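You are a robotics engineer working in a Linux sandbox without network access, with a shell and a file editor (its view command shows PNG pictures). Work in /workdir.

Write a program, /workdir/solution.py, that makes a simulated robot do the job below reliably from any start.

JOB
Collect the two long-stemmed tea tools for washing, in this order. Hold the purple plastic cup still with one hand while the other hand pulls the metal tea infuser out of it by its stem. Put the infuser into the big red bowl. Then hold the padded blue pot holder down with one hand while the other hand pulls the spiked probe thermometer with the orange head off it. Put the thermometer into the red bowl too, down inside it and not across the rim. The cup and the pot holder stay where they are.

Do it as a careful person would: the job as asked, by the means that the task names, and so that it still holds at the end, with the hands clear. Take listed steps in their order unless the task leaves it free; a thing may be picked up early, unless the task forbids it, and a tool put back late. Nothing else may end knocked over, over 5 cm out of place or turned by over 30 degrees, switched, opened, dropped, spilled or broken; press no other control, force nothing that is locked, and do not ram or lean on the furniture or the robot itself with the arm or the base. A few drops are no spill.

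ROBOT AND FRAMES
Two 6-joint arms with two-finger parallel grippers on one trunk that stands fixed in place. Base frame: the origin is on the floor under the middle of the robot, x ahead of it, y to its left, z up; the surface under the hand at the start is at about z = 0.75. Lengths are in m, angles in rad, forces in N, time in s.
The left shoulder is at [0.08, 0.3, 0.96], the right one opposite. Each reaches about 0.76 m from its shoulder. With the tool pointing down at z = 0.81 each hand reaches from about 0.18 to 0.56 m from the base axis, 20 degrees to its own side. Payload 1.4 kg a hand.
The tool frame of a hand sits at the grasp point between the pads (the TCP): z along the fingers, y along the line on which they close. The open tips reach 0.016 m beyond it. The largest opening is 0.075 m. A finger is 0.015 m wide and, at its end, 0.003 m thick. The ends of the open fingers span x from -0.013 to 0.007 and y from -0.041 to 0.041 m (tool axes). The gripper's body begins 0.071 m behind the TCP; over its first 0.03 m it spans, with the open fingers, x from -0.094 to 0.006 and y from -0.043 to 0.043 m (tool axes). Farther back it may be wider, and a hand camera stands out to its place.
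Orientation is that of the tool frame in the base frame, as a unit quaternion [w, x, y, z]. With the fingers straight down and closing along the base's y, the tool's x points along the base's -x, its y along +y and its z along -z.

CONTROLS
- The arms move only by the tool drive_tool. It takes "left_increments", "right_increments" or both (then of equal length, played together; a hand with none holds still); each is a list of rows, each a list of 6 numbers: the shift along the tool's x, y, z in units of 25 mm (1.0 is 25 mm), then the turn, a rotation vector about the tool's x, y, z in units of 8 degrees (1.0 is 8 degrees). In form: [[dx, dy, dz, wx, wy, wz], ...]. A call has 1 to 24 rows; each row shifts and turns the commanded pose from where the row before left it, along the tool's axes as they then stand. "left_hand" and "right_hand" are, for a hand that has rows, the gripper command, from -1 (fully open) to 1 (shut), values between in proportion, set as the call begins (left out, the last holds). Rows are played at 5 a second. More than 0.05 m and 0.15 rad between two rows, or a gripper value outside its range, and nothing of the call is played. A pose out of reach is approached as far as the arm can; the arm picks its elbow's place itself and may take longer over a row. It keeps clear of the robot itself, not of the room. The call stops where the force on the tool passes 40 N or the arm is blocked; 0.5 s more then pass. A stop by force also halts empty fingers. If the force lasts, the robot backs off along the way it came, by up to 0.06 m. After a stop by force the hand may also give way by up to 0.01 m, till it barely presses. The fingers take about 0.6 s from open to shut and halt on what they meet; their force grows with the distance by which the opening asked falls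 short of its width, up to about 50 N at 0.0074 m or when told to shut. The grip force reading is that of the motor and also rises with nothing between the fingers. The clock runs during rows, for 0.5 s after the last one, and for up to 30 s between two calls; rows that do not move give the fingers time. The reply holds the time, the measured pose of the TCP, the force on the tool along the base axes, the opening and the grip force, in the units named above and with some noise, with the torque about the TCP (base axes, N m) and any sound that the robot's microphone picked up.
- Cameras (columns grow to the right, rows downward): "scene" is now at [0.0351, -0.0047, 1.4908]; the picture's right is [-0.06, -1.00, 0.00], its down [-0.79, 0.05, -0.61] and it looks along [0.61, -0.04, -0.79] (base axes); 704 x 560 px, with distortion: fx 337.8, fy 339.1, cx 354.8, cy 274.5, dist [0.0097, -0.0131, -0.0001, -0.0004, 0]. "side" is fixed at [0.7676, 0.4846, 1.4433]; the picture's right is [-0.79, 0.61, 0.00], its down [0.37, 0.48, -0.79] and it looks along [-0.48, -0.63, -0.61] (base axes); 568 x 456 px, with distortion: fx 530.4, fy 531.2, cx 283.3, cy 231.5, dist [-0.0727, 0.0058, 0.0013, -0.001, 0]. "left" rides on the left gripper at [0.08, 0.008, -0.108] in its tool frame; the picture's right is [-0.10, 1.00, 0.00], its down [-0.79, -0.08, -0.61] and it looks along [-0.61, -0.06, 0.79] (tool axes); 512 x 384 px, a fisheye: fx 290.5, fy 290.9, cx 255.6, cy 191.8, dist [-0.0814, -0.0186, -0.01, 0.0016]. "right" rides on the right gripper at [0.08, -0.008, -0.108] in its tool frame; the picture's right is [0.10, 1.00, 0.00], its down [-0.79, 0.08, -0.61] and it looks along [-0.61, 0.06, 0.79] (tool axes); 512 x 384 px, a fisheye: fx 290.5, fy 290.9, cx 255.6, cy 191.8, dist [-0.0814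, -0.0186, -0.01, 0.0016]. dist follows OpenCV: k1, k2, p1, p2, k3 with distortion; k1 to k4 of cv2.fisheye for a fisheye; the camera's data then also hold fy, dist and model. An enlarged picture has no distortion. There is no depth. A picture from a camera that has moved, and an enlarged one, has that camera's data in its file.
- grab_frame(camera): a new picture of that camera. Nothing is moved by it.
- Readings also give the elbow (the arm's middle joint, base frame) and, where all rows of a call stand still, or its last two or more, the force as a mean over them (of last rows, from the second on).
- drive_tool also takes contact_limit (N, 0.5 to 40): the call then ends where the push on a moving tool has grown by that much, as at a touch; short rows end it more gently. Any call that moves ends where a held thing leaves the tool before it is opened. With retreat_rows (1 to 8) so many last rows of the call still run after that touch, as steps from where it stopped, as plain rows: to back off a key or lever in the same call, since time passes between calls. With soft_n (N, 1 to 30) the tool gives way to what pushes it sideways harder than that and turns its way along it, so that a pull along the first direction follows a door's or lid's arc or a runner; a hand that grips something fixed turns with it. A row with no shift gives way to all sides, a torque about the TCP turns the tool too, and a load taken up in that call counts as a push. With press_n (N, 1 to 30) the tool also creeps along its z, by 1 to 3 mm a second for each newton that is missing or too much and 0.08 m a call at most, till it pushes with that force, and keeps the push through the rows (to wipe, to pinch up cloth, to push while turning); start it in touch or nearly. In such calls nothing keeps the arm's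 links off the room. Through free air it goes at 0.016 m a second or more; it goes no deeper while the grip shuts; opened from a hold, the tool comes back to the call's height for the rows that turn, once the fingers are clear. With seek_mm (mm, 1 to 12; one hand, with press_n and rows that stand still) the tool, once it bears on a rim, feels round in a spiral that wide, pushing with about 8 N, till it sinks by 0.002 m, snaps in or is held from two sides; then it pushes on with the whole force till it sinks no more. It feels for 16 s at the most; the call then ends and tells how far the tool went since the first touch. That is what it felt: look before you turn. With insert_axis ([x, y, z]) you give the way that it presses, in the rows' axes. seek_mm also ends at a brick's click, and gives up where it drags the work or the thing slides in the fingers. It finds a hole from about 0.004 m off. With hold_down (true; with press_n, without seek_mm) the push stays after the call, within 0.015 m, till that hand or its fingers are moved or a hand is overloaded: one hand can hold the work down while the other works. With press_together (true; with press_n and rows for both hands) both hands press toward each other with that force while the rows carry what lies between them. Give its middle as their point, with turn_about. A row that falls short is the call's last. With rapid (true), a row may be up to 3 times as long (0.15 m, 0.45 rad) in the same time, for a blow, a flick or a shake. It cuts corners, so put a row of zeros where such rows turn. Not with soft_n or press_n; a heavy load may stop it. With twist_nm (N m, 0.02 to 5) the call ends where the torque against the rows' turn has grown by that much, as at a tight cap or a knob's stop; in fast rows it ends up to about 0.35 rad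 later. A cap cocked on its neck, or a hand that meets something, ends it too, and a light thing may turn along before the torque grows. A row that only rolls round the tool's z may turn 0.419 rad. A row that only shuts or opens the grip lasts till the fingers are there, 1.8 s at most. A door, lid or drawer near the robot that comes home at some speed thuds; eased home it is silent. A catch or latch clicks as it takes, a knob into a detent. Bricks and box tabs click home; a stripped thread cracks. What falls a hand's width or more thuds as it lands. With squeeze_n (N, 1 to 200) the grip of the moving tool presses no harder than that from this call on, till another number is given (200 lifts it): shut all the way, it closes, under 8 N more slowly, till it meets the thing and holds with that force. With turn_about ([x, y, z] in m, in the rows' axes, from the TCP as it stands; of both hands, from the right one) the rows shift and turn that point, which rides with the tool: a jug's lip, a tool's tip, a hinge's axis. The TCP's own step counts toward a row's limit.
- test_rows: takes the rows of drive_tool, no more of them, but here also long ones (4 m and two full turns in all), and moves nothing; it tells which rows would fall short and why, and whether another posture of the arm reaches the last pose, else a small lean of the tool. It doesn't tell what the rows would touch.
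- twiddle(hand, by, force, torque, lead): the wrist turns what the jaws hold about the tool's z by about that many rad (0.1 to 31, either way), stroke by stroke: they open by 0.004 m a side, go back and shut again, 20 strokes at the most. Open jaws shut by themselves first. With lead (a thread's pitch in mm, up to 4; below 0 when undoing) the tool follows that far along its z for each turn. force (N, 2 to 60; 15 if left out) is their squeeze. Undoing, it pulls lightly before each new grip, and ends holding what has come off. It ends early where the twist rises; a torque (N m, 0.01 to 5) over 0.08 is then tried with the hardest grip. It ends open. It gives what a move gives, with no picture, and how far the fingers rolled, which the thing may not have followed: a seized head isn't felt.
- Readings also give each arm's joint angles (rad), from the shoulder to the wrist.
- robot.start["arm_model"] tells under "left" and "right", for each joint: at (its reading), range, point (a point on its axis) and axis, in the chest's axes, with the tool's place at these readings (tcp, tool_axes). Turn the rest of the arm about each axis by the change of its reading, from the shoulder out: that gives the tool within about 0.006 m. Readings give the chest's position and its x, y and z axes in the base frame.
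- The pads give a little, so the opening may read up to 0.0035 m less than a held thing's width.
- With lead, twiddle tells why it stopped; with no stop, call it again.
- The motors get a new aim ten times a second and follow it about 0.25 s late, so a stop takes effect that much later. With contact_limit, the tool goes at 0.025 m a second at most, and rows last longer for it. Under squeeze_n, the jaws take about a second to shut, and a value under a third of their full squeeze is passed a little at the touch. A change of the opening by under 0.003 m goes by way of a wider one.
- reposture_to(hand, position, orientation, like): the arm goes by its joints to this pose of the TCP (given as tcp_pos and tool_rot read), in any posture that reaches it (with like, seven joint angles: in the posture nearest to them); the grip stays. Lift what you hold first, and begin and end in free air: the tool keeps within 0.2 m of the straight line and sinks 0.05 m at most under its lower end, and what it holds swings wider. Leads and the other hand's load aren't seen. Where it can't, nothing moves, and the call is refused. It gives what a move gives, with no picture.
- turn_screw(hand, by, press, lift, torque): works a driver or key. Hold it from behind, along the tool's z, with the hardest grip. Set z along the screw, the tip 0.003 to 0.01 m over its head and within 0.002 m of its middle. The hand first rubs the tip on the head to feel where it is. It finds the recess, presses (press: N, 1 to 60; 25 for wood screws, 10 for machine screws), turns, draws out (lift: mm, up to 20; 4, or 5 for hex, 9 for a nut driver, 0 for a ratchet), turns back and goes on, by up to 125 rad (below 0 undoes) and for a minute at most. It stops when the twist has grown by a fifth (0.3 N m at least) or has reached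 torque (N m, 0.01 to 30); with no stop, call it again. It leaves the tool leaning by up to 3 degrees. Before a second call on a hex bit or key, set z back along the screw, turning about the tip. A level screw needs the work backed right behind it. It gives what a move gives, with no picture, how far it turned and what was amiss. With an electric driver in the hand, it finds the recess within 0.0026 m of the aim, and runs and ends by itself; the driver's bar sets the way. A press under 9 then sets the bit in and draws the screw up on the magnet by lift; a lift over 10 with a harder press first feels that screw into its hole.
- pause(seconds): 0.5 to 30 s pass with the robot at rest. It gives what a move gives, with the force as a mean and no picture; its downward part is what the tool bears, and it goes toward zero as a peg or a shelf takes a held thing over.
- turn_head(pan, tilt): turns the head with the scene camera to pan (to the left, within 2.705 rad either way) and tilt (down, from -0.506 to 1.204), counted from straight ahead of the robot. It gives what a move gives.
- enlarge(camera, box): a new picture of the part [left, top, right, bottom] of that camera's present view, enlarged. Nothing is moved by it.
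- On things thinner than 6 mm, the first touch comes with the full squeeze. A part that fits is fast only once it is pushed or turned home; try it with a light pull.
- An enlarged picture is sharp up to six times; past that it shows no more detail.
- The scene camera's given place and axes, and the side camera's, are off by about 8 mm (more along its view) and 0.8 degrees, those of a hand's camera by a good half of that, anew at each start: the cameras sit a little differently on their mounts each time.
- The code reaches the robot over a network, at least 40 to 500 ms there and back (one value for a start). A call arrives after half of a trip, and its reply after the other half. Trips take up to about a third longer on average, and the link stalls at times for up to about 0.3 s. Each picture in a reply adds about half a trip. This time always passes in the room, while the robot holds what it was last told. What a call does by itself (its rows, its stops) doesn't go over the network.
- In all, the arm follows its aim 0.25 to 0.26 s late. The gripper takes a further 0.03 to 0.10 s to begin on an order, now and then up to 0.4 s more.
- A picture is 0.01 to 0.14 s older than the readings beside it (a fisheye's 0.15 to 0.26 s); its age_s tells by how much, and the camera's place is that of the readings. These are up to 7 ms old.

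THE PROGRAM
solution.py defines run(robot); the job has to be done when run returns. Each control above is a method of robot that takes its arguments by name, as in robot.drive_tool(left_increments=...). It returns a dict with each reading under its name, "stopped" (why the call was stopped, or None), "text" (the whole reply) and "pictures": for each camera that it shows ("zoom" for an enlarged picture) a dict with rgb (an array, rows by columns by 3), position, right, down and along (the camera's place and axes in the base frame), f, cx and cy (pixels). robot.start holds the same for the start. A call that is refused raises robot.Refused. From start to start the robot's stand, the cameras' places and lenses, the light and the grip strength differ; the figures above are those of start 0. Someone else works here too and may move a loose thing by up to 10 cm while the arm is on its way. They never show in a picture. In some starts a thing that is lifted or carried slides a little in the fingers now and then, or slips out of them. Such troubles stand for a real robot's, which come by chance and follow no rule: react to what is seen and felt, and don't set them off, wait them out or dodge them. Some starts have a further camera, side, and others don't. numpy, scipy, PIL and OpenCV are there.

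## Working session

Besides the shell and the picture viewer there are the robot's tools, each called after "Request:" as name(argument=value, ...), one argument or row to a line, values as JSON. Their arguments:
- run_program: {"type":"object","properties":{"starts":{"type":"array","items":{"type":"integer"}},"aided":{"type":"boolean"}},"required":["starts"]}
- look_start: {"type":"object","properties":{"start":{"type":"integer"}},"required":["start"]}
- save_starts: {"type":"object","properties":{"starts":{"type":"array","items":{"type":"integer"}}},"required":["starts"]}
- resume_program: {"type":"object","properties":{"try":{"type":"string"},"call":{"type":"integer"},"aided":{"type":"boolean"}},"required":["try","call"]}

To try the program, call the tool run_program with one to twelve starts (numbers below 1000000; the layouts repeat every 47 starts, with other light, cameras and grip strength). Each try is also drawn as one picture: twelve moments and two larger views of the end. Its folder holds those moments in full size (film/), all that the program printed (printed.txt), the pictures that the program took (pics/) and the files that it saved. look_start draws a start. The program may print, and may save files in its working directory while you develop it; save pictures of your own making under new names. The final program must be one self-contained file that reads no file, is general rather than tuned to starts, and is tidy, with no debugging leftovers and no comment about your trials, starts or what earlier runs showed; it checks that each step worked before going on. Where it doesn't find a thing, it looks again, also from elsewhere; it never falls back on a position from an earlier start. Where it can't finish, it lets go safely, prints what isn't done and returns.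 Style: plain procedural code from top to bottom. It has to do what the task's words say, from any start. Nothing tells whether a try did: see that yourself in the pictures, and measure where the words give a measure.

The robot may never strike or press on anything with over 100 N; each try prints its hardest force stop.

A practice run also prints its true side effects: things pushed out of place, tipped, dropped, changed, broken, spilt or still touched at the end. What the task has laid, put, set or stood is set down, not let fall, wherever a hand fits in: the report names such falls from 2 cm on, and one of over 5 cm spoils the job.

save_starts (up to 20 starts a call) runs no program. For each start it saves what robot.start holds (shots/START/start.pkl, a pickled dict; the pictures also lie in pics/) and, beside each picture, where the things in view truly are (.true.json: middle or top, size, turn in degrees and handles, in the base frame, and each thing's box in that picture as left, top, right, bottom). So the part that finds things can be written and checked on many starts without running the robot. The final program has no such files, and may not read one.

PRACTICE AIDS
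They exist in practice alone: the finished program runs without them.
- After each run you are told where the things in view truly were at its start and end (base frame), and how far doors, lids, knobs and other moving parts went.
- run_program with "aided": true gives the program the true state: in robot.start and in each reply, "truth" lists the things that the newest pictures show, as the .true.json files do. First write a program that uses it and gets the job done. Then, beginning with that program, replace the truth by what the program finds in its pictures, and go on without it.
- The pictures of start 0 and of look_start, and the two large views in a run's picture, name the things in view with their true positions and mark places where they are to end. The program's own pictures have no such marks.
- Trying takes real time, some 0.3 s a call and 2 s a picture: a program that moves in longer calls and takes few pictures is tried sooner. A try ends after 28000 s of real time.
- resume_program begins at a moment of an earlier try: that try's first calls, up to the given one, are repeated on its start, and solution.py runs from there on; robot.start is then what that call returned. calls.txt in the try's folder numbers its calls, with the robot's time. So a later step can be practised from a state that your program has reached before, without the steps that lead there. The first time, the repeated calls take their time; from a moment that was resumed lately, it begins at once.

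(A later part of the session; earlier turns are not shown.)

Request:
run_program(
  starts=[31,32,33,34],
  aided=true,
)

```text
start 31: the program ran to its end; ended at 322 s after 149 calls; force stops 0; side effects: tea infuser was dropped, not set down; tea infuser was let fall 19 cm into its place; picture: runs/016_start31/film.png
truly, at the start (base frame, m): purple plastic cup middle [0.61, 0.15, 0.798], turned -90.0 degrees; tea infuser middle [0.61, 0.15, 0.824], turned -90.0 degrees; popcorn bowl top [0.45, -0.05, 0.76], turned -90.0 degrees; pot holder middle [0.43, 0.169, 0.758], turned -90.0 degrees; probe thermometer middle [0.43, 0.156, 0.77], turned -90.0 degrees; popcorn bowl middle [0.45, -0.05, 0.805], turned -90.0 degrees; cork placemat middle [0.43, -0.15, 0.752], turned -90.0 degrees; cork placemat middle [0.43, 0.45, 0.752], turned -90.0 degrees; slice of bread middle [0.729, 0.386, 0.771]; bread board middle [0.73, 0.445, 0.757], turned -90.0 degrees; slice of bread middle [0.729, 0.504, 0.771]
truly, at the end (base frame, m): purple plastic cup middle [0.61, 0.15, 0.798], turned -90.0 degrees; tea infuser middle [0.617, -0.037, 0.771], turned 23.0 degrees; popcorn bowl top [0.45, -0.05, 0.76], turned -90.0 degrees; pot holder middle [0.417, 0.184, 0.758], turned -100.0 degrees; probe thermometer middle [0.416, 0.174, 0.771], turned -98.0 degrees; popcorn bowl middle [0.45, -0.05, 0.805], turned -90.0 degrees; cork placemat middle [0.43, 0.45, 0.752], turned -90.0 degrees; cork placemat middle [0.43, -0.15, 0.752], turned -90.0 degrees
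  [118] left dtcp [1.0, 2.0, 0.0] {'bowl': [0, 0, 0], 'head': [0, 0, -1]} [(41, {'bowl': 0.9, 'head': 0.5})] 3 [(40, {'bowl': 0.9, 'head': 0.6})]
   [120] left dtcp [-1.0, -2.0, -0.0] {'bowl': [0, 0, 0], 'head': [0, 0, 1]} [(41, {'bowl': 0.7, 'head': 0.6})] 3 [(38, {'bowl': 0.7, 'head': 0.4})]
   [121-124] straight left [0.372 0.091 0.775] err [ 2.9 -2.   3.8] [-0.6 -0.9  0. ] room 0.030 gap 0.403
   [125] TRUTH MOVED pot holder [0.42, 0.177, 0.758] [0.417, 0.166, 0.758]
   [125] grip left 0.0 False
Trouble: the infuser is not in the grip
STEP clear_hands [] at call 125 unknown out t 268.6
   [127] TRUTH MOVED pot holder [0.418, 0.166, 0.758] [0.41, 0.178, 0.758]
   [128] scene dtcp  {'cup': [0, 0, 0], 'bowl': [0, 0, 0], 'pad': [-1, -1, 0]} [(19, {'cup': 0.5, 'bowl': 0.5, 'pad': 0.6})] 1 
STEP find_tool ['infuser'] at call 129 unknown out t 277.6
   [130] scene dtcp  {'cup': [0, 0, 0], 'bowl': [0, 0, 0], 'pad': [-1, 0, 0], 'head': [-2, 0, 0]} [(39, {'cup': 0.5, 'bowl': 0.6, 'pad': 0.5, 'head': 0.8})] 1 
filling 2.9 2.9
spot_infuser (np.float32(0.8772328), array([0.33081202, 0.09425117, 0.762     ]), np.int64(350))
   [131] scene dtcp  {'cup': [0, 0, 0], 'bowl': [0, 0, 0], 'pad': [-1, 0, 0], 'head': [0, 0, 0]} [(32, {'cup': 0.5, 'bowl': 0.6, 'pad': 0.4, 'head': 0.6})] 1 
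STEP pick_up ['infuser'] at call 131 out out t 277.6
plan_pick [(0.28, 'right', [0.0, 97.0, 3.0]), (0.63, 'left', [180.0, 64.0, -21.0])]
   [135] right dtcp [1.0, -2.0, -4.0] {'bowl': [0, 0, 0], 'head': [-14, 0, 5]} [(41, {'bowl': 0.3, 'head': 0.7})] 3 [(17, {'bowl': 0.4, 'head': 0.6})]
   [137] right dtcp [-2.0, 0.0, -1.0] {'bowl': [1, 0, 0], 'head': [2, -2, 2]} [(15, {'bowl': 0.5, 'head': 0.5})] 1 
   [138-141] straight right [0.376 0.086 0.77 ] err [-0.7 -1.3  4.8] [-0.5  0.  -0.2] room 0.021 gap 0.176
   [142] TRUTH MOVED pot holder [0.41, 0.179, 0.758] [0.414, 0.177, 0.758]
   [142] grip right 0.0 False
Trouble: the infuser is not in the grip
STEP clear_hands [] at call 142 unknown out t 303.6
   [143] TRUTH MOVED pot holder [0.414, 0.177, 0.758] [0.417, 0.185, 0.758]
   [145] scene dtcp  {'cup': [0, 0, 0], 'bowl': [0, 0, 0], 'pad': [1, 1, 0]} [(23, {'cup': 0.5, 'bowl': 0.4, 'pad': 0.9})] 1 
Not done: the infuser is not in the bowl.
Not done: the thermometer is not in the bowl.
cpu 59.595130235 est {'cup': [0.6147, 0.1533, 0.752, 0.0466], 'bowl': [0.4553, -0.0498, 0.7548, 0.7191], 'pad': [0.4036, 0.1816, 0.7538, 1.4131], 'head': [0.417, 0.2292, 0.7558, 4.553]}
.
.
.
.
.
.
.
.
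.
.
.
.

start 32: the program ran to its end; ended at 185 s after 72 calls; force stops 0; side effects: tea infuser was dropped, not set down; thermometer was dropped, not set down; tea infuser was let fall 17 cm into its place; probe thermometer was let fall 11 cm into its place; picture: runs/016_start32/film.png
truly, at the start (base frame, m): purple plastic cup middle [0.66, 0.1, 0.798], turned -90.0 degrees; tea infuser middle [0.66, 0.1, 0.824], turned -90.0 degrees; popcorn bowl top [0.5, -0.1, 0.76], turned -90.0 degrees; pot holder middle [0.48, 0.119, 0.758], turned -90.0 degrees; probe thermometer middle [0.48, 0.106, 0.77], turned -90.0 degrees; popcorn bowl middle [0.5, -0.1, 0.805], turned -90.0 degrees; cork placemat middle [0.48, -0.2, 0.752], turned -90.0 degrees; cork placemat middle [0.48, 0.4, 0.752], turned -90.0 degrees; slice of bread middle [0.779, 0.336, 0.771]; bread board middle [0.78, 0.395, 0.757], turned -90.0 degrees; slice of bread middle [0.779, 0.454, 0.771]
truly, at the end (base frame, m): purple plastic cup middle [0.663, 0.1, 0.798], turned -91.0 degrees; tea infuser middle [0.554, -0.053, 0.823], turned -66.0 degrees; popcorn bowl top [0.5, -0.1, 0.76], turned -90.0 degrees; pot holder middle [0.48, 0.118, 0.757], turned -90.0 degrees; probe thermometer middle [0.521, -0.137, 0.819], turned -47.0 degrees; popcorn bowl middle [0.5, -0.1, 0.805], turned -90.0 degrees; cork placemat middle [0.48, 0.4, 0.752], turned -90.0 degrees; cork placemat middle [0.48, -0.2, 0.752], turned -90.0 degrees
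 
filling 1.7 13.0
   [43] scene dtcp  {'cup': [0, 0, 0], 'bowl': [0, 0, 0], 'pad': [0, 0, 0], 'head': [0, 0, 0]} [(28, {'cup': 0.6, 'bowl': 0.6, 'pad': 0.3, 'head': 0.7})] 1 
STEP pick_up ['thermometer'] at call 43 bowl out t 105.5
plan_pick [(0.06, 'left', [0.0, 86.0, 1.0]), (0.49, 'left', [180.0, 87.0, -1.0])]
plan_press [  -0.011    0.062    7.212   56.105 -122.072] 0.31
   [47] right dtcp [-1.0, 0.0, -2.0] {'cup': [0, 0, 0], 'pad': [-1, -1, 1], 'head': [0, 0, 0]} [(15, {'cup': 0.2, 'pad': 0.3, 'head': 0.5})] 1 
   [48] scene dtcp  {'cup': [0, 0, 0], 'bowl': [0, 0, 0], 'pad': [0, 0, 0]} [(24, {'cup': 0.5, 'bowl': 0.5, 'pad': 0.2})] 1 
   [49-49] straight right [0.406 0.1   0.785] err [-1.3 -0.8 -0.8] [ 0.2 -0.1  0.2] room 0.030 gap 0.148
   [50] contact move [15.3  9.9 26.6] [0.6, 2.3, 5.7]
press [ 0.001  -0.0014 -0.001 ] [0.6, 2.3, 5.7]
   [53] left dtcp [1.0, -2.0, -1.0] {'cup': [-1, 0, 0], 'bowl': [-1, 1, 0], 'head': [0, -1, 1]} [(24, {'cup': 0.8, 'bowl': 0.4, 'head': 0.5})] 1 
   [55] left dtcp [-1.0, -0.0, -1.0] {'cup': [-1, 0, 0], 'bowl': [0, 0, 0], 'head': [0, 0, 0]} [(13, {'cup': 0.5, 'bowl': 0.5, 'head': 0.4})] 1 
   [56-56] straight left [0.482 0.158 0.781] err [-1.9  0.5 -0.9] [-0.3  0.3  0.3] room 0.030 gap 0.029
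   [57] grip left 0.0273 True
   [58] left dtcp [1.0, -0.0, -0.0] {'head': [-2, 0, 0]} [(2, {'head': 0.3})] 1 
   [59-59] straight left [0.479 0.161 0.831] err [-0.6  1.1 -1.1] [0.3 0.6 0. ] room 0.030 gap 0.042
STEP lay_in_bowl ['thermometer'] at call 62 bowl left t 159.0
lay [-46.575  22.431   0.003   2.977] 0.22
FAULT drop thermometer [ 0.477 -0.069  0.919]
   [64] ['heard: thud']
Trouble: the left arm was stopped: slipped
STEP clear_hands [] at call 65 bowl left t 172.3
   [66] grip left 0.0 False
   [67] scene dtcp  {'bowl': [0, 0, 0], 'pad': [1, 0, 0]} [(7, {'bowl': 0.4, 'pad': 0.4})] 1 
STEP find_tool ['thermometer'] at call 68 bowl unknown t 179.8
   [69] scene dtcp  {'cup': [1, 0, 0], 'bowl': [0, 0, 0], 'pad': [0, 0, 0]} [(16, {'cup': 0.4, 'bowl': 0.6, 'pad': 0.3})] 1 
filling 12.7 26.7
STEP clear_hands [] at call 69 bowl bowl t 179.8
   [70] scene dtcp  {'cup': [0, 0, 0], 'bowl': [0, 0, 0], 'pad': [0, 0, 0]} [(17, {'cup': 0.5, 'bowl': 0.7, 'pad': 0.4})] 1 
The infuser is in the bowl.
The thermometer is in the bowl.
cpu 36.795223878 est {'cup': [0.6641, 0.1031, 0.752, 0.1003], 'bowl': [0.5021, -0.0982, 0.7542, 0.5457], 'pad': [0.472, 0.1203, 0.748, 1.5772], 'head': [0.4797, 0.165, 0.7621, 4.7313]}
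.
.
.
.
.
.
.
.
.
.
.
.

start 33: the program ran to its end; ended at 322 s after 143 calls; force stops 0; side effects: tea infuser was dropped, not set down; tea infuser was let fall 11 cm into its place; picture: runs/016_start33/film.png
truly, at the start (base frame, m): purple plastic cup middle [0.61, 0.1, 0.798], turned -90.0 degrees; tea infuser middle [0.61, 0.1, 0.824], turned -90.0 degrees; popcorn bowl top [0.45, -0.1, 0.76], turned -90.0 degrees; pot holder middle [0.43, 0.119, 0.758], turned -90.0 degrees; probe thermometer middle [0.43, 0.106, 0.77], turned -90.0 degrees; popcorn bowl middle [0.45, -0.1, 0.805], turned -90.0 degrees; cork placemat middle [0.43, -0.2, 0.752], turned -90.0 degrees; cork placemat middle [0.43, 0.4, 0.752], turned -90.0 degrees; slice of bread middle [0.729, 0.336, 0.771]; bread board middle [0.73, 0.395, 0.757], turned -90.0 degrees; slice of bread middle [0.729, 0.454, 0.771]
truly, at the end (base frame, m): purple plastic cup middle [0.611, 0.1, 0.798], turned -90.0 degrees; tea infuser middle [0.457, -0.064, 0.795], turned 124.0 degrees; popcorn bowl top [0.455, -0.093, 0.76], turned -98.0 degrees; pot holder middle [0.43, 0.118, 0.757], turned -90.0 degrees; probe thermometer middle [0.522, 0.015, 0.759], turned 8.0 degrees; popcorn bowl middle [0.455, -0.093, 0.805], turned -98.0 degrees; cork placemat middle [0.43, 0.4, 0.752], turned -90.0 degrees; cork placemat middle [0.431, -0.2, 0.752], turned -90.0 degrees
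], 'pad': [0, 0, 0]} [(34, {'cup': 0.4, 'bowl': 1.1, 'pad': 0.2})] 1 
STEP look_around [] at call 114 bowl out t 261.6
   [116] left dtcp [-0.0, -0.0, -0.0] {'cup': [0, 0, 0], 'bowl': [-1, 0, 0], 'pad': [0, 0, 0], 'head': [1, -6, 1]} [(22, {'cup': 0.4, 'bowl': 0.5, 'pad': 0.3, 'head': 0.6})] 1 
   [118] scene dtcp  {'cup': [0, 0, 0], 'bowl': [-1, 0, 0], 'pad': [0, 0, 0]} [(31, {'cup': 0.4, 'bowl': 0.9, 'pad': 0.2})] 1 
STEP pick_up ['thermometer'] at call 118 bowl out t 268.4
plan_pick [(5.9, 'right', [0.0, 73.0, 1.0]), (5.91, 'left', [0.0, 82.0, -0.0])]
   [121] right dtcp [2.0, -0.0, -0.0] {'cup': [-1, 0, 0], 'bowl': [-1, 0, 1], 'head': [1, -8, -1]} [(24, {'cup': 0.4, 'bowl': 0.4, 'head': 0.7})] 1 
   [123] right dtcp [0.0, 2.0, -1.0] {'bowl': [0, 0, 0], 'head': [0, 0, 0]} [(21, {'bowl': 0.4, 'head': 0.6})] 1 
   [124] TRUTH MOVED popcorn bowl [0.454, -0.102, 0.805] [0.455, -0.078, 0.818]
Trouble: the right hand did not get where it was sent
STEP clear_hands [] at call 127 bowl out t 287.3
   [129] TRUTH MOVED popcorn bowl [0.46, -0.077, 0.818] [0.455, -0.093, 0.805]
   [130] scene dtcp  {'cup': [0, 0, 0], 'bowl': [4, 0, 0], 'pad': [0, 0, 0]} [(25, {'cup': 0.3, 'bowl': 0.6, 'pad': 0.2})] 1 
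   [132] scene dtcp  {'cup': [0, 0, 0], 'bowl': [-5, 10, 2], 'pad': [0, 0, 0]} [(56, {'cup': 0.3, 'bowl': 3.2, 'pad': 0.2})] 4 [(56, {'cup': 0.3, 'bowl': 3.2, 'pad': 0.2})]
STEP look_around [] at call 132 bowl out t 298.1
   [134] left dtcp [-0.0, 1.0, 1.0] {'cup': [-1, 0, 0], 'bowl': [1, -1, 0], 'pad': [0, 0, 0], 'head': [0, 0, 0]} [(22, {'cup': 0.5, 'bowl': 0.5, 'pad': 0.2, 'head': 0.6})] 1 
   [136] scene dtcp  {'cup': [0, 0, 0], 'bowl': [0, 1, 0], 'pad': [0, 0, 0]} [(25, {'cup': 0.3, 'bowl': 0.7, 'pad': 0.2})] 1 
STEP pick_up ['thermometer'] at call 136 bowl out t 305.3
plan_pick [(4.87, 'right', [0.0, 77.0, -0.0]), (6.53, 'left', [0.0, 76.0, -1.0])]
   [139] right dtcp [-0.0, -1.0, 0.0] {'cup': [0, 0, 0], 'bowl': [0, 0, 0]} [] 0 
Trouble: the head is not where it was
STEP clear_hands [] at call 139 bowl out t 313.7
   [140] scene dtcp  {'cup': [0, 0, 0], 'bowl': [5, -8, 0], 'pad': [0, 0, 0]} [(45, {'cup': 0.3, 'bowl': 2.3, 'pad': 0.2})] 4 [(44, {'cup': 0.3, 'bowl': 2.3, 'pad': 0.2})]
The infuser is in the bowl.
Not done: the thermometer is not in the bowl.
cpu 64.611407297 est {'cup': [0.6087, 0.1, 0.7513, 0.1922], 'bowl': [0.4607, -0.1006, 0.7505, 0.878], 'pad': [0.4184, 0.1189, 0.7486, -0.0012], 'head': [0.4623, 0.0152, 0.752, 0.0682]}
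.
.
.
.
.
.
.
.
.
.
.
.

start 34: the program ran to its end; ended at 264 s after 97 calls; force stops 0; side effects: thermometer was dropped, not set down; probe thermometer was let fall 9 cm into its place; picture: runs/016_start34/film.png
truly, at the start (base frame, m): purple plastic cup middle [0.66, 0.1, 0.798], turned -90.0 degrees; tea infuser middle [0.66, 0.1, 0.824], turned -90.0 degrees; popcorn bowl top [0.5, -0.1, 0.76], turned -90.0 degrees; pot holder middle [0.48, 0.119, 0.758], turned -90.0 degrees; probe thermometer middle [0.48, 0.106, 0.77], turned -90.0 degrees; popcorn bowl middle [0.5, -0.1, 0.805], turned -90.0 degrees; cork placemat middle [0.48, 0.4, 0.752], turned -90.0 degrees; cork placemat middle [0.48, -0.2, 0.752], turned -90.0 degrees; slice of bread middle [0.779, 0.336, 0.771]; bread board middle [0.78, 0.395, 0.757], turned -90.0 degrees; slice of bread middle [0.779, 0.454, 0.771]
truly, at the end (base frame, m): purple plastic cup middle [0.66, 0.099, 0.798], turned -90.0 degrees; tea infuser middle [0.512, -0.094, 0.789], turned -28.0 degrees; popcorn bowl top [0.5, -0.1, 0.76], turned -90.0 degrees; pot holder middle [0.48, 0.118, 0.757], turned -90.0 degrees; probe thermometer middle [0.529, -0.105, 0.815], turned -20.0 degrees; popcorn bowl middle [0.5, -0.1, 0.805], turned -90.0 degrees; cork placemat middle [0.48, 0.401, 0.752], turned -90.0 degrees; cork placemat middle [0.48, -0.2, 0.752], turned -90.0 degrees

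filling 3.3 25.4
   [68] scene dtcp  {'cup': [0, 0, 0], 'bowl': [0, 0, 0], 'pad': [0, 0, 0], 'head': [0, 0, 0]} [(27, {'cup': 0.6, 'bowl': 0.6, 'pad': 0.1, 'head': 0.3})] 1 
STEP pick_up ['thermometer'] at call 68 bowl out t 180.6
plan_pick [(0.05, 'left', [0.0, 86.0, -0.0]), (0.46, 'left', [180.0, 87.0, -1.0])]
plan_press [  0.001   0.062  18.925  58.094 -89.01 ] 0.29
   [72] right dtcp [-1.0, -1.0, -1.0] {'cup': [0, 0, 0], 'pad': [0, 0, 0], 'head': [0, 0, 0]} [(10, {'cup': 0.3, 'pad': 0.2, 'head': 0.4})] 1 
   [73] scene dtcp  {'cup': [0, 0, 0], 'bowl': [0, 0, 0], 'pad': [0, 0, 0]} [(20, {'cup': 0.6, 'bowl': 0.5, 'pad': 0.2})] 1 
   [74-74] straight right [0.399 0.125 0.783] err [ 0.9 -0.7 -1.5] [-0.2  0.1  0.1] room 0.030 gap 0.148
   [75] contact move [12.8 12.1 28.8] [-1.4, -2.5, 7.2]
press [-0.0017 -0.0011  0.0016] [-1.4, -2.5, 7.2]
   [78] left dtcp [3.0, 1.0, 1.0] {'cup': [-1, 0, 0], 'bowl': [0, 0, 0], 'head': [0, -1, 0]} [(17, {'cup': 0.6, 'bowl': 0.4, 'head': 0.3})] 1 
   [80] left dtcp [-0.0, 0.0, -0.0] {'cup': [-1, 0, 0], 'bowl': [0, 0, 0], 'head': [0, 0, 0]} [(29, {'cup': 0.4, 'bowl': 0.7, 'head': 0.2})] 1 
   [81-81] straight left [0.482 0.158 0.781] err [-0.2  1.9 -0.6] [ 0.  -0.3 -0.3] room 0.030 gap 0.032
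   [82] grip left 0.0274 True
   [83] left dtcp [0.0, -0.0, -0.0] {'head': [-1, 0, 0]} [(1, {'head': 0.3})] 1 
   [84-84] straight left [0.482 0.161 0.831] err [-0.4  0.9 -2.3] [0.1 0.5 0.3] room 0.030 gap 0.050
STEP lay_in_bowl ['thermometer'] at call 87 bowl left t 236.5
lay [-50.203  20.      0.005   7.076] 0.46
FAULT drop thermometer [ 0.479 -0.039  0.919]
   [89] ['heard: thud']
Trouble: the left arm was stopped: slipped
STEP clear_hands [] at call 90 bowl left t 250.2
   [91] grip left 0.0 False
   [92] scene dtcp  {'bowl': [1, 0, 0], 'pad': [1, -1, 0]} [(16, {'bowl': 0.9, 'pad': 0.3})] 1 
STEP find_tool ['thermometer'] at call 93 bowl unknown t 258.3
   [94] scene dtcp  {'cup': [1, 0, 0], 'bowl': [0, 0, 0], 'pad': [0, 0, 0]} [(19, {'cup': 0.5, 'bowl': 0.7, 'pad': 0.2})] 1 
filling 25.3 40.0
STEP clear_hands [] at call 94 bowl bowl t 258.3
   [95] scene dtcp  {'cup': [0, 0, 0], 'bowl': [0, 0, 0], 'pad': [0, 0, 0]} [(19, {'cup': 0.6, 'bowl': 0.7, 'pad': 0.2})] 1 
The infuser is in the bowl.
The thermometer is in the bowl.
cpu 47.214513086 est {'cup': [0.6618, 0.1023, 0.7515, -0.0815], 'bowl': [0.5035, -0.0988, 0.7545, 0.583], 'pad': [0.4719, 0.1196, 0.7491, 1.5715], 'head': [0.4819, 0.1646, 0.7615, 4.7198]}
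.
.
.
.
.
.
.
.
.
.
.
.
```

```bash
cd /workdir && ls && cat build.sh && wc -l src/* && cat src/1_head.py src/2_arm.py src/3_move.py
```

```text
__pycache__
build.sh
dev
pics
runs
shots
solution.py
src
src_v1
start0
#!/bin/sh
cd /workdir
cat src/[0-9]_*.py > solution.py
[ "$1" = final ] || { cat src/debug.py; echo "FAULT = ${FAULT:-None}"; } >> solution.py
python3 -m py_compile solution.py
  150 src/1_head.py
  143 src/2_arm.py
  181 src/3_move.py
  435 src/4_see.py
  362 src/5_job.py
   83 src/debug.py
 1354 total
"""Takes the tea infuser out of the cup and the thermometer off the pot holder, and lays both in the bowl.

The arms' readings are off by some millimetres and degrees, so every picture refines one estimate that holds
both the arms' errors and the places of the things. Hand poses are searched for against a model of the table.
"""
import cv2
import numpy as np
from scipy.spatial.distance import cdist
from scipy.spatial.transform import Rotation

UP = np.array([0.0, 0.0, 1.0])
TABLE = 0.75
MAT = 0.004
OPEN = 0.075
OTHER = {'left': 'right', 'right': 'left'}
SIDE = {'left': 1, 'right': -1}
JOINTS = [0, 1, 3, 4, 5, 6]
STIFFNESS = np.array([80, 80, 80, 10, 10, 10])
STRETCH, STRAIGHT_ELBOW = 0.516, 0.24  # From shoulder to wrist with a straight arm, and the elbow's angle then.
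LEAST_BEND = 0.6  # A straighter elbow is too near the end of the reach to be steered.

# Profiles (radius, height over the foot) and sizes of the things.
CUP = np.array([[0.0266, 0], [0.0357, 0.095]])
BOWL = np.array([[0.051, 0], [0.0675, 0.015], [0.0806, 0.03], [0.0913, 0.043], [0.097, 0.06], [0.103, 0.078],
                 [0.107, 0.096], [0.1095, 0.101]])
BOWL_INSIDE = np.array([[0, 0.007], [0.05, 0.007], [0.064, 0.017], [0.077, 0.032], [0.087, 0.045], [0.093, 0.061],
                        [0.099, 0.079], [0.104, 0.101]])
PAD_SIDE, PAD_TOP = 0.184, 0.012
PROBE_TIP = 0.154
KNOB, STEM_GRIP = 0.132, 0.104  # From the end of the infuser's basket.

# Where each unknown lies in the estimate. An arm has six joint offsets, a shift of its base and a small shift and
# turn that hold only near its last picture. A thing has x, y, the height of its foot and its turn.
SLOT = {'left': slice(0, 15), 'right': slice(15, 30), 'scene': slice(30, 36), 'cup': slice(36, 40),
        'bowl': slice(40, 44), 'pad': slice(44, 48), 'head': slice(48, 52)}
ARM_SPREAD = np.r_[0.01, 0.011, 0.008, 0.055, 0.025, 0.05, np.repeat([0.002, 0.0014, 0.005], 3)]
ARM_DRIFT = np.repeat([0.003, 0.008, 0.0015, 0, 0], 3)
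SCENE_SPREAD = np.array([0.008, 0.008, 0.01, 0.015, 0.015, 0.015])
FOOT = {'cup': TABLE, 'bowl': TABLE + MAT, 'pad': TABLE, 'head': TABLE + PAD_TOP}
ROUGH = {'cup': 0.0005, 'bowl': 0.001, 'pad': 0.004, 'head': 0.0006}
COLOUR = {'cup': 'purple', 'bowl': 'red', 'pad': 'blue', 'head': 'red'}

S = {}


class Trouble(Exception):
    """A step that did not work."""


# ---------------------------------------------------------------- geometry

def unit(v):
    return np.asarray(v, float) / np.linalg.norm(v)


def turn(vector):
    return cv2.Rodrigues(np.asarray(vector, float))[0]


def turn_vector(matrix):
    return Rotation.from_matrix(matrix).as_rotvec()


def level(heading):
    return np.array([np.cos(np.radians(heading)), np.sin(np.radians(heading)), 0.0])


def heading_of(v):
    return np.degrees(np.arctan2(v[1], v[0]))


def frame(heading, pitch, roll=0.0):
    """Tool axes that point along a heading and down by a pitch (degrees). Unrolled, the camera is underneath."""
    z = level(heading) * np.cos(np.radians(pitch)) - UP * np.sin(np.radians(pitch))
    y = level(heading + 90)
    return np.column_stack([np.cross(y, z), y, z]) @ turn([0, 0, np.radians(roll)])


def lathe(profile, n=48):
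    a = np.arange(n) * 2 * np.pi / n
    return np.vstack([np.column_stack([r * np.cos(a), r * np.sin(a), np.full(n, z)]) for r, z in profile])


def slab(length, width, corner, heights):
    a = (np.arange(32) + 0.5) * np.pi / 16
    x = np.sign(np.cos(a)) * (length / 2 - corner) + corner * np.cos(a)
    y = np.sign(np.sin(a)) * (width / 2 - corner) + corner * np.sin(a)
    return np.vstack([np.column_stack([x, y, np.full(32, z)]) for z in heights])


def rod(a, b, radius, n):
    return np.column_stack([np.linspace(a, b, n), np.full(n, radius)])


def balls(points, radius):
    return np.column_stack([points, np.full(len(points), radius)])


def moved(spheres, p, R):
    return np.column_stack([spheres[:, :3] @ R.T + p, spheres[:, 3]])


def own_frame(spheres, shape):
    """Origin and axes of a shape, given its spheres somewhere else."""
    a, b = shape[:, :3] - shape[:, :3].mean(0), spheres[:, :3] - spheres[:, :3].mean(0)
    R = Rotation.align_vectors(b, a)[0].as_matrix()
    return spheres[:, :3].mean(0) - R @ shape[:, :3].mean(0), R


def lowest(spheres):
    return (spheres[:, 2] - spheres[:, 3]).min()


def gap(a, b):
    return (cdist(a[:, :3], b[:, :3]) - a[:, 3:] - b[:, 3]).min()


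def from_profile(points, foot, profile):
    """Distance of points from the wall of a round thing."""
    q = np.column_stack([np.hypot(*(points[:, :2] - foot[:2]).T), points[:, 2] - foot[2]])[:, None] - profile[:-1]
    edge = np.diff(profile, axis=0)
    t = np.clip((q * edge).sum(2) / (edge * edge).sum(1), 0, 1)
    return np.linalg.norm(q - t[..., None] * edge, axis=2).min(1)


SHAPE = {'cup': lathe(CUP), 'bowl': lathe(BOWL), 'pad': slab(PAD_SIDE, PAD_SIDE, 0.034, [0.005, 0.009]),
         'head': np.vstack([slab(0.0756, 0.0274, 0.0128, [0.004, 0.0123]), slab(0.068, 0.02, 0.009, [0.0005, 0.0165])])}

# Both tools as spheres, lying along x: the infuser from its basket's end, the thermometer from its head's middle.
INFUSER = np.vstack([balls(lathe([(0.018, h) for h in (0.002, 0.023, 0.044)], 10)[:, [2, 0, 1]], 0.002),
                     rod([0.05, 0, 0], [0.12, 0, 0], 0.003, 8), rod([0.13, 0, 0], [0.134, 0, 0], 0.009, 2)])
THERMOMETER = np.vstack([balls(slab(0.06, 0.012, 0.0055, [0])[::2], 0.008),
                         rod([0.04, 0, 0], [PROBE_TIP - 0.002, 0, 0], 0.002, 12)])

# The tools in their order: where one is gripped when it lies, the opening to get round it there, the widths that it may
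# read in the grip, the squeeze, and the least area of the bowl's red that it covers.
TOOLS = {'infuser': dict(shape=INFUSER, grip=0.085, opening=0.034, widths=(0.002, 0.009), squeeze=40, area=0.0009),
         'thermometer': dict(shape=THERMOMETER, grip=0.008, opening=0.05, widths=(0.012, 0.033), squeeze=30, area=0.0003)}


def place(name):
    x, y, z, yaw = S['x'][SLOT[name]]
    return np.array([x, y, z]), turn([0, 0, yaw])


def surface(point):
    """The height of what lies under a point: the pot holder, or else the table with or without a mat."""
    foot, R = place('pad')
    return TABLE + (PAD_TOP if np.abs((point - foot) @ R)[:2].max() < PAD_SIDE / 2 else MAT / 2)


# ---------------------------------------------------------------- the arms and the room they need

def joints(hand):
    return S['joints'][hand].copy()


def shoulder(hand):
    return S['chest'] + S['model'][hand]['point'][1]


def chain(hand, q):
    """TCP, tool axes, joint points and joint axes of the arm model at the angles q."""
    model = S['model'][hand]
    R, t, points, axes = np.eye(3), S['chest'], [], []
    for k in JOINTS:
        points.append(R @ model['point'][k] + t)
        axes.append(R @ model['axis'][k])
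        R = R @ turn(model['axis'][k] * (q[k] - model['at'][k]))
        t = points[-1] - R @ model['point'][k]
    return R @ model['tcp'] + t, R @ model['tool_axes'].T, np.array(points), np.array(axes)


def jacobian(p, points, axes):
    return np.vstack([np.cross(axes, p - points).T, 0.2 * axes.T])


def read_pose(hand):
    return np.array(S['now'][hand + '_tcp_pos']), Rotation.from_quat(np.roll(S['now'][hand + '_tool_rot'], -1)).as_matrix()


def note(reply):
    """Takes over new readings. The tool's pose is read more finely than the joints, so it corrects them."""
    S['now'] = reply
    for hand in OTHER:
        q, (p, R) = np.array(reply[hand + '_joint angles'], float), read_pose(hand)
        at, axes_now, points, axes = chain(hand, q)
        J, error = jacobian(at, points, axes), np.r_[p - at, 0.2 * turn_vector(R @ axes_now.T)]
        S['joints'][hand] = q + np.insert(np.linalg.solve(J.T @ J + 1e-3 * np.eye(6), J.T @ error), 2, 0)


def base_shift(hand, error):
    """The readings are calibrated at the start pose: there, this shift makes up for the joints' offsets."""
    return error[6:9] - S['levers'][hand] @ error[:6]


def true_chain(hand, q, x=None):
    error = (S['x'] if x is None else x)[SLOT[hand]]
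    p, R, points, axes = chain(hand, q + np.insert(error[:6], 2, 0))
    shift = base_shift(hand, error) + error[9:12]
    return p + shift, turn(error[12:]) @ R, points + shift, axes


def pose(hand):
    return true_chain(hand, joints(hand))[:2]


def limits(hand, points):
    """The joints' usable ranges. The elbow must stay bent, truly and as read, and by about the same angle."""
    low, high = S['model'][hand]['range'].T + np.array([[0.06], [-0.06]])
    farther = base_shift(hand, S['x'][SLOT[hand]]) @ unit(points[3] - points[1])
    read = np.linspace(LEAST_BEND, 1.6, 400)
    true = STRAIGHT_ELBOW + 2 * np.arccos(np.minimum(1, np.cos((read - STRAIGHT_ELBOW) / 2) + farther / STRETCH))
    low[[2, 3, 5]] = 0, read[np.argmax((true > LEAST_BEND) & (np.abs(true - read) < 0.33))], 0.25
    high[[2, 4, 5]] = 0, 1.25, 2.9
    return low, high


def solve(hand, p, R, q):
    """Joint angles near q that bring the tool nearest to a pose, and by how much they miss it."""
    for _ in range(20):
        at, axes_now, points, axes = true_chain(hand, q)
        low, high = limits(hand, points)
        error = np.r_[p - at, 0.2 * cv2.Rodrigues(R @ axes_now.T)[0][:, 0]]
        J = np.insert(jacobian(at, points, axes), 2, 0, axis=1)
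        for _ in range(2):
            step = np.linalg.solve(J.T @ J + 1e-5 * np.eye(7), J.T @ error)
            J[:, ((q <= low + 0.004) & (step < 0)) | ((q >= high) & (step > 0))] = 0
        after = np.clip(q + step * min(1, 0.5 / (np.abs(step).max() + 1e-9)), low, high)
        if np.abs(after - q).max() < 5e-4:
            break
        q = after
    return q, np.linalg.norm(error)


def strain(hand, q):
    """Grows towards 1 for each joint that nears the end of its range."""
    low, high = limits(hand, true_chain(hand, q)[2])
    return np.exp(-np.minimum(q - low, high - q)[JOINTS] / 0.08).sum()


def finger():
    points = []
    for z in np.linspace(0.0145, -0.067, 10):
        edge, thick = np.interp(z, [-0.058, 0.016], [-0.094, -0.011]), np.interp(z, [-0.058, 0.016], [0.025, 0.003])
        for x in np.linspace(edge + 0.0015, 0.0075, 2 + int((0.009 - edge) / 0.012)):
            points += [[x, y, z] for y in ([0.0015, thick - 0.0015] if thick > 0.005 else [thick / 2])]
    return balls(np.array(points), 0.002)


FINGER = finger()
RAILS = balls(np.array([[x, y, z] for x in np.linspace(-0.089, 0.003, 9) for y in np.linspace(-0.04, 0.04, 8)
                        for z in (-0.071, -0.087) if z > -0.08 or abs(y) > 0.039 or abs(x + 0.043) > 0.045]), 0.006)
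MOTOR = rod([-0.044, 0, -0.11], [-0.044, 0, -0.19], 0.035, 4)
LENS = np.vstack([rod([-0.01, 0, -0.118], [0.075, 0, -0.118], 0.008, 9), [[0.086, 0, -0.116, 0.016]]])


def parts(hand, q, opening):
    """The arm as groups of spheres: two fingers, rails, motor, camera, three links and what the hand holds."""
    p, R, points, _ = true_chain(hand, q)
    one = FINGER + [0, opening / 2, 0, 0]
    lens = LENS + np.outer(np.linspace(0, 1, len(LENS)), [0, S['eye'][hand]['position'][1], 0, 0])
    groups = [moved(g, p, R) for g in (one, one * [1, -1, 1, 1], RAILS, MOTOR, lens)]
    groups += [rod(points[1], points[2], 0.05, 5), rod(points[2], points[3], 0.045, 7), rod(points[3], points[4], 0.04, 3)]
    return groups + ([moved(S['load'][hand], p, R)] if hand in S['load'] else [])


def body(hand, q=None, opening=None):
    return np.vstack(parts(hand, joints(hand) if q is None else q,
                           S['now'][hand + '_gripper_width'] if opening is None else opening))


def room(spheres, skip=()):
    """The least distance of spheres from the table and the things on it."""
    spheres = spheres[spheres[:, 2] - spheres[:, 3] < TABLE + 0.19]
    if not len(spheres):
        return 0.04
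    P, away = spheres[:, :3], [np.full(len(spheres), 0.08)]
    if 'table' not in skip:
        away.append(P[:, 2] - TABLE - MAT)
    if 'bowl' not in skip:
        foot = place('bowl')[0]
        away.append(from_profile(P, foot, np.vstack([[0, 0.004], BOWL[1:]]) - [0.002, 0]) - 0.003)
    if 'cup' not in skip:
        foot = place('cup')[0]
        away.append(from_profile(P, foot, CUP))
    if 'pad' not in skip:
        foot, R = place('pad')
        out = np.abs((P - foot) @ R) - [PAD_SIDE / 2, PAD_SIDE / 2, PAD_TOP]
        away.append(np.linalg.norm(np.maximum(out, 0), axis=1) + np.minimum(out.max(1), 0))
    least = (np.min(away, 0) - spheres[:, 3]).min()
    return min([least, 0.04] + [gap(spheres, s) for name, s in S['lying'].items() if name not in skip])


# ---------------------------------------------------------------- moving

def call(robot, **arguments):
    note(robot.drive_tool(**arguments))
    return not S['now']['stopped'] and 'out of reach' not in S['now']['text']


def friction_band(hand, q):
    """How far each joint's aim must lead before the joint follows."""
    points = chain(hand, q)[2]
    return np.array([0.0035, 0.025 * np.linalg.norm((points[4] - points[1])[:2]), 0, 0.006, 0.006, 0.004, 0.003])


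def between(hand, route, step):
    """Joint angles along a route, at most a step of the tool apart."""
    path = []
    for a, b in zip(route, route[1:]):
        (p, R), (p2, R2) = chain(hand, a)[:2], chain(hand, b)[:2]
        span = max(np.linalg.norm(p2 - p), np.linalg.norm(turn_vector(R.T @ R2)) / 4, np.abs(b - a).max() / 8, 1e-6)
        path += list(np.linspace(a, b, int(np.ceil(span / step)) + 1)[1:])
    return path


def drive(robot, hand, route, step=0.025, free=True):
    """Plays a route of joint angles, leading each joint by its friction; returns how far off the tool ends.

    What the joints then lack is sag in free air, which later moves keep making up for; else it is a push to undo.
    """
    q, slack = joints(hand), S['slack'][hand]
    p, R = chain(hand, q + slack)[:2]
    rows = []
    for goal in between(hand, [q] + route, step):
        band = friction_band(hand, goal)
        q, slack = goal, np.clip(slack + 12 * (goal - q), -band, band)
        p2, R2 = chain(hand, q + slack)[:2]
        w = turn_vector(R.T @ R2)
        n = 1 + int(max(np.linalg.norm(p2 - p) / (1.8 * step), np.linalg.norm(w) / 0.14))
        for _ in range(n):
            rows.append((np.r_[R.T @ (p2 - p) / 0.025, w / np.radians(8)] / n).tolist())
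            R = R @ turn(w / n)
        p = p2
    rows += [[0.0] * 6] * 2
    for i in range(0, len(rows), 24):
        if not call(robot, **{hand + '_increments': rows[i:i + 24]}):
            S['slack'][hand] = np.zeros(7)
            raise Trouble('the %s arm was stopped: %s' % (hand, S['now']['stopped'] or 'out of reach'))
    S['slack'][hand] = slack if free else q + slack - joints(hand)
    if hand in S['load'] and S['now'][hand + '_gripper_width'] < 0.002:
        raise Trouble('the %s hand has lost its load' % hand)
    return np.linalg.norm(chain(hand, q)[0] - chain(hand, joints(hand))[0])


def line(hand, p, R):
    """Postures along a straight line from where the tool is to a pose."""
    p0, R0 = pose(hand)
    w, route = turn_vector(R0.T @ R), [joints(hand)]
    for t in np.linspace(0, 1, 2 + int(np.linalg.norm(p - p0) / 0.02))[1:]:
        route.append(solve(hand, p0 + t * (p - p0), R0 @ turn(t * w), route[-1])[0])
    return route[1:]


def straight(robot, hand, p, R, within=0.012, step=0.007):
    """Moves the tool along a line through free air and corrects until it is that near."""
    for _ in range(4):
        route = line(hand, p, R)
        if np.linalg.norm(true_chain(hand, route[-1])[0] - p) > within + 0.006:
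            raise Trouble('the %s hand cannot reach that far' % hand)
        miss = drive(robot, hand, route, step)
        if not within < miss < 0.03:
            break
    if miss > within + 0.004:
        raise Trouble('the %s hand did not get where it was sent' % hand)


def posture(hand, p, R):
    return solve(hand, p, R, S['model'][hand]['at'])


def park_posture(hand):
    return posture(hand, np.array([0.34, 0.37 * SIDE[hand], TABLE + 0.25]), frame(0, 75))[0]


def way_to(hand, goal):
    """The shortest of some routes to a posture that keeps clear of the things and the other arm."""
    start, other = joints(hand), body(OTHER[hand])

    def free(q):
        spheres = body(hand, q)
        return min(room(spheres), gap(spheres, other))

    def raised(q, height, back):
        p, R = true_chain(hand, q)[:2]
        return solve(hand, p + height * UP - back * unit((p - shoulder(hand)) * [1, 1, 0]), R, q)[0]

    routes = [[]]
    for height, back in ((0.05, 0), (0.1, 0), (0.06, 0.06), (0.15, 0.05)):
        a, b = raised(start, height, back), raised(goal, height, back)
        routes += [[a], [b], [a, b]]
    routes.append([a, park_posture(hand), b])
    ends, best = min(free(start), free(goal)), (-1, [])
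    for via in routes:
        path = between(hand, [start] + via + [goal], 0.02)
        margins = [free(q) - min(0.025, ends - 0.004 + 0.004 * min(i, len(path) - 1 - i)) for i, q in enumerate(path)]
        if min(margins) > best[0]:
            best = min(margins), via
        if best[0] >= 0:
            break
    return best[1] + [goal]


def travel(robot, hand, p, R):
    if drive(robot, hand, way_to(hand, posture(hand, p, R)[0])) > 0.045:
        raise Trouble('the %s arm was held up' % hand)


def back_out(robot, hand):
    """If the hand is at work on something, it lets go and leaves by the way noted for that."""
    if hand in S['exit']:
        opening, shift = S['exit'].pop(hand)
        if opening:
            open_to(robot, hand, opening)
        p, R = pose(hand)
        drive(robot, hand, line(hand, p + shift, R), 0.008)


def park(robot, hand):
    back_out(robot, hand)
    if np.abs(joints(hand) - park_posture(hand)).max() > 0.1:
        drive(robot, hand, way_to(hand, park_posture(hand)))


def open_to(robot, hand, opening):
    call(robot, **{hand + '_increments': [[0.0] * 6] * 3, hand + '_hand': float(1 - 2 * opening / OPEN)})


def grip(robot, hand, squeeze, widths):
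    """Shuts the fingers and tells whether they hold something of the right width."""
    call(robot, squeeze_n=squeeze, **{hand + '_increments': [[0.0] * 6] * 7, hand + '_hand': 1.0})
    return widths[0] < S['now'][hand + '_gripper_width'] < widths[1]


def lower(robot, hand, pose_at):
    """Comes down in small steps until the hand no longer follows, and eases off; pose_at maps a height to a pose."""
    lagged = False
    for up in np.arange(0.022, -0.03, -0.006):
        p, R = pose_at(up)
        before = pose(hand)[0][2]
        drive(robot, hand, line(hand, p, R), 0.004, free=False)
        now = pose(hand)[0][2]
        if now - p[2] > 0.005 and (up < 0.006 or (lagged and before - now < 0.003)):
            break
        lagged = now - p[2] > 0.004
    drive(robot, hand, [joints(hand)], free=False)


def search(cost, bounds, tries=300, near=None):
    """The cheapest point found in a box: spread samples first, then ever smaller steps from the best."""
    rng = np.random.default_rng(0)
    low, high = np.array(bounds, float).T
    samples = rng.uniform(low, high, (tries // 3, len(low))) if near is None else [near]
    least, best = min(((cost(v), v) for v in samples), key=lambda pair: pair[0])
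    for spread in np.geomspace(0.25 if near is None else 0.08, 0.02, tries):
        v = np.clip(best + spread * (high - low) * rng.normal(size=len(low)) * (rng.random(len(low)) < 0.5), low, high)
        value = cost(v)
        if value < least:
            least, best = value, v
    return best, least


def effort(hand, p, R, q=None, leeway=0.0):
    """The posture for a pose, and a cost that grows as the pose nears or leaves the arm's reach."""
    q, miss = solve(hand, p, R, S['model'][hand]['at'] if q is None else q)
    return q, 150 * max(0, miss - leeway) + 0.3 * strain(hand, q)


def penalty(gaps):
    """Grows as gaps shrink; one gap of nothing costs 1."""
    gaps = np.array(gaps)
    return np.sum(np.exp(-np.maximum(gaps, 0) / 0.006) - np.minimum(gaps, 0) / 0.006)
```

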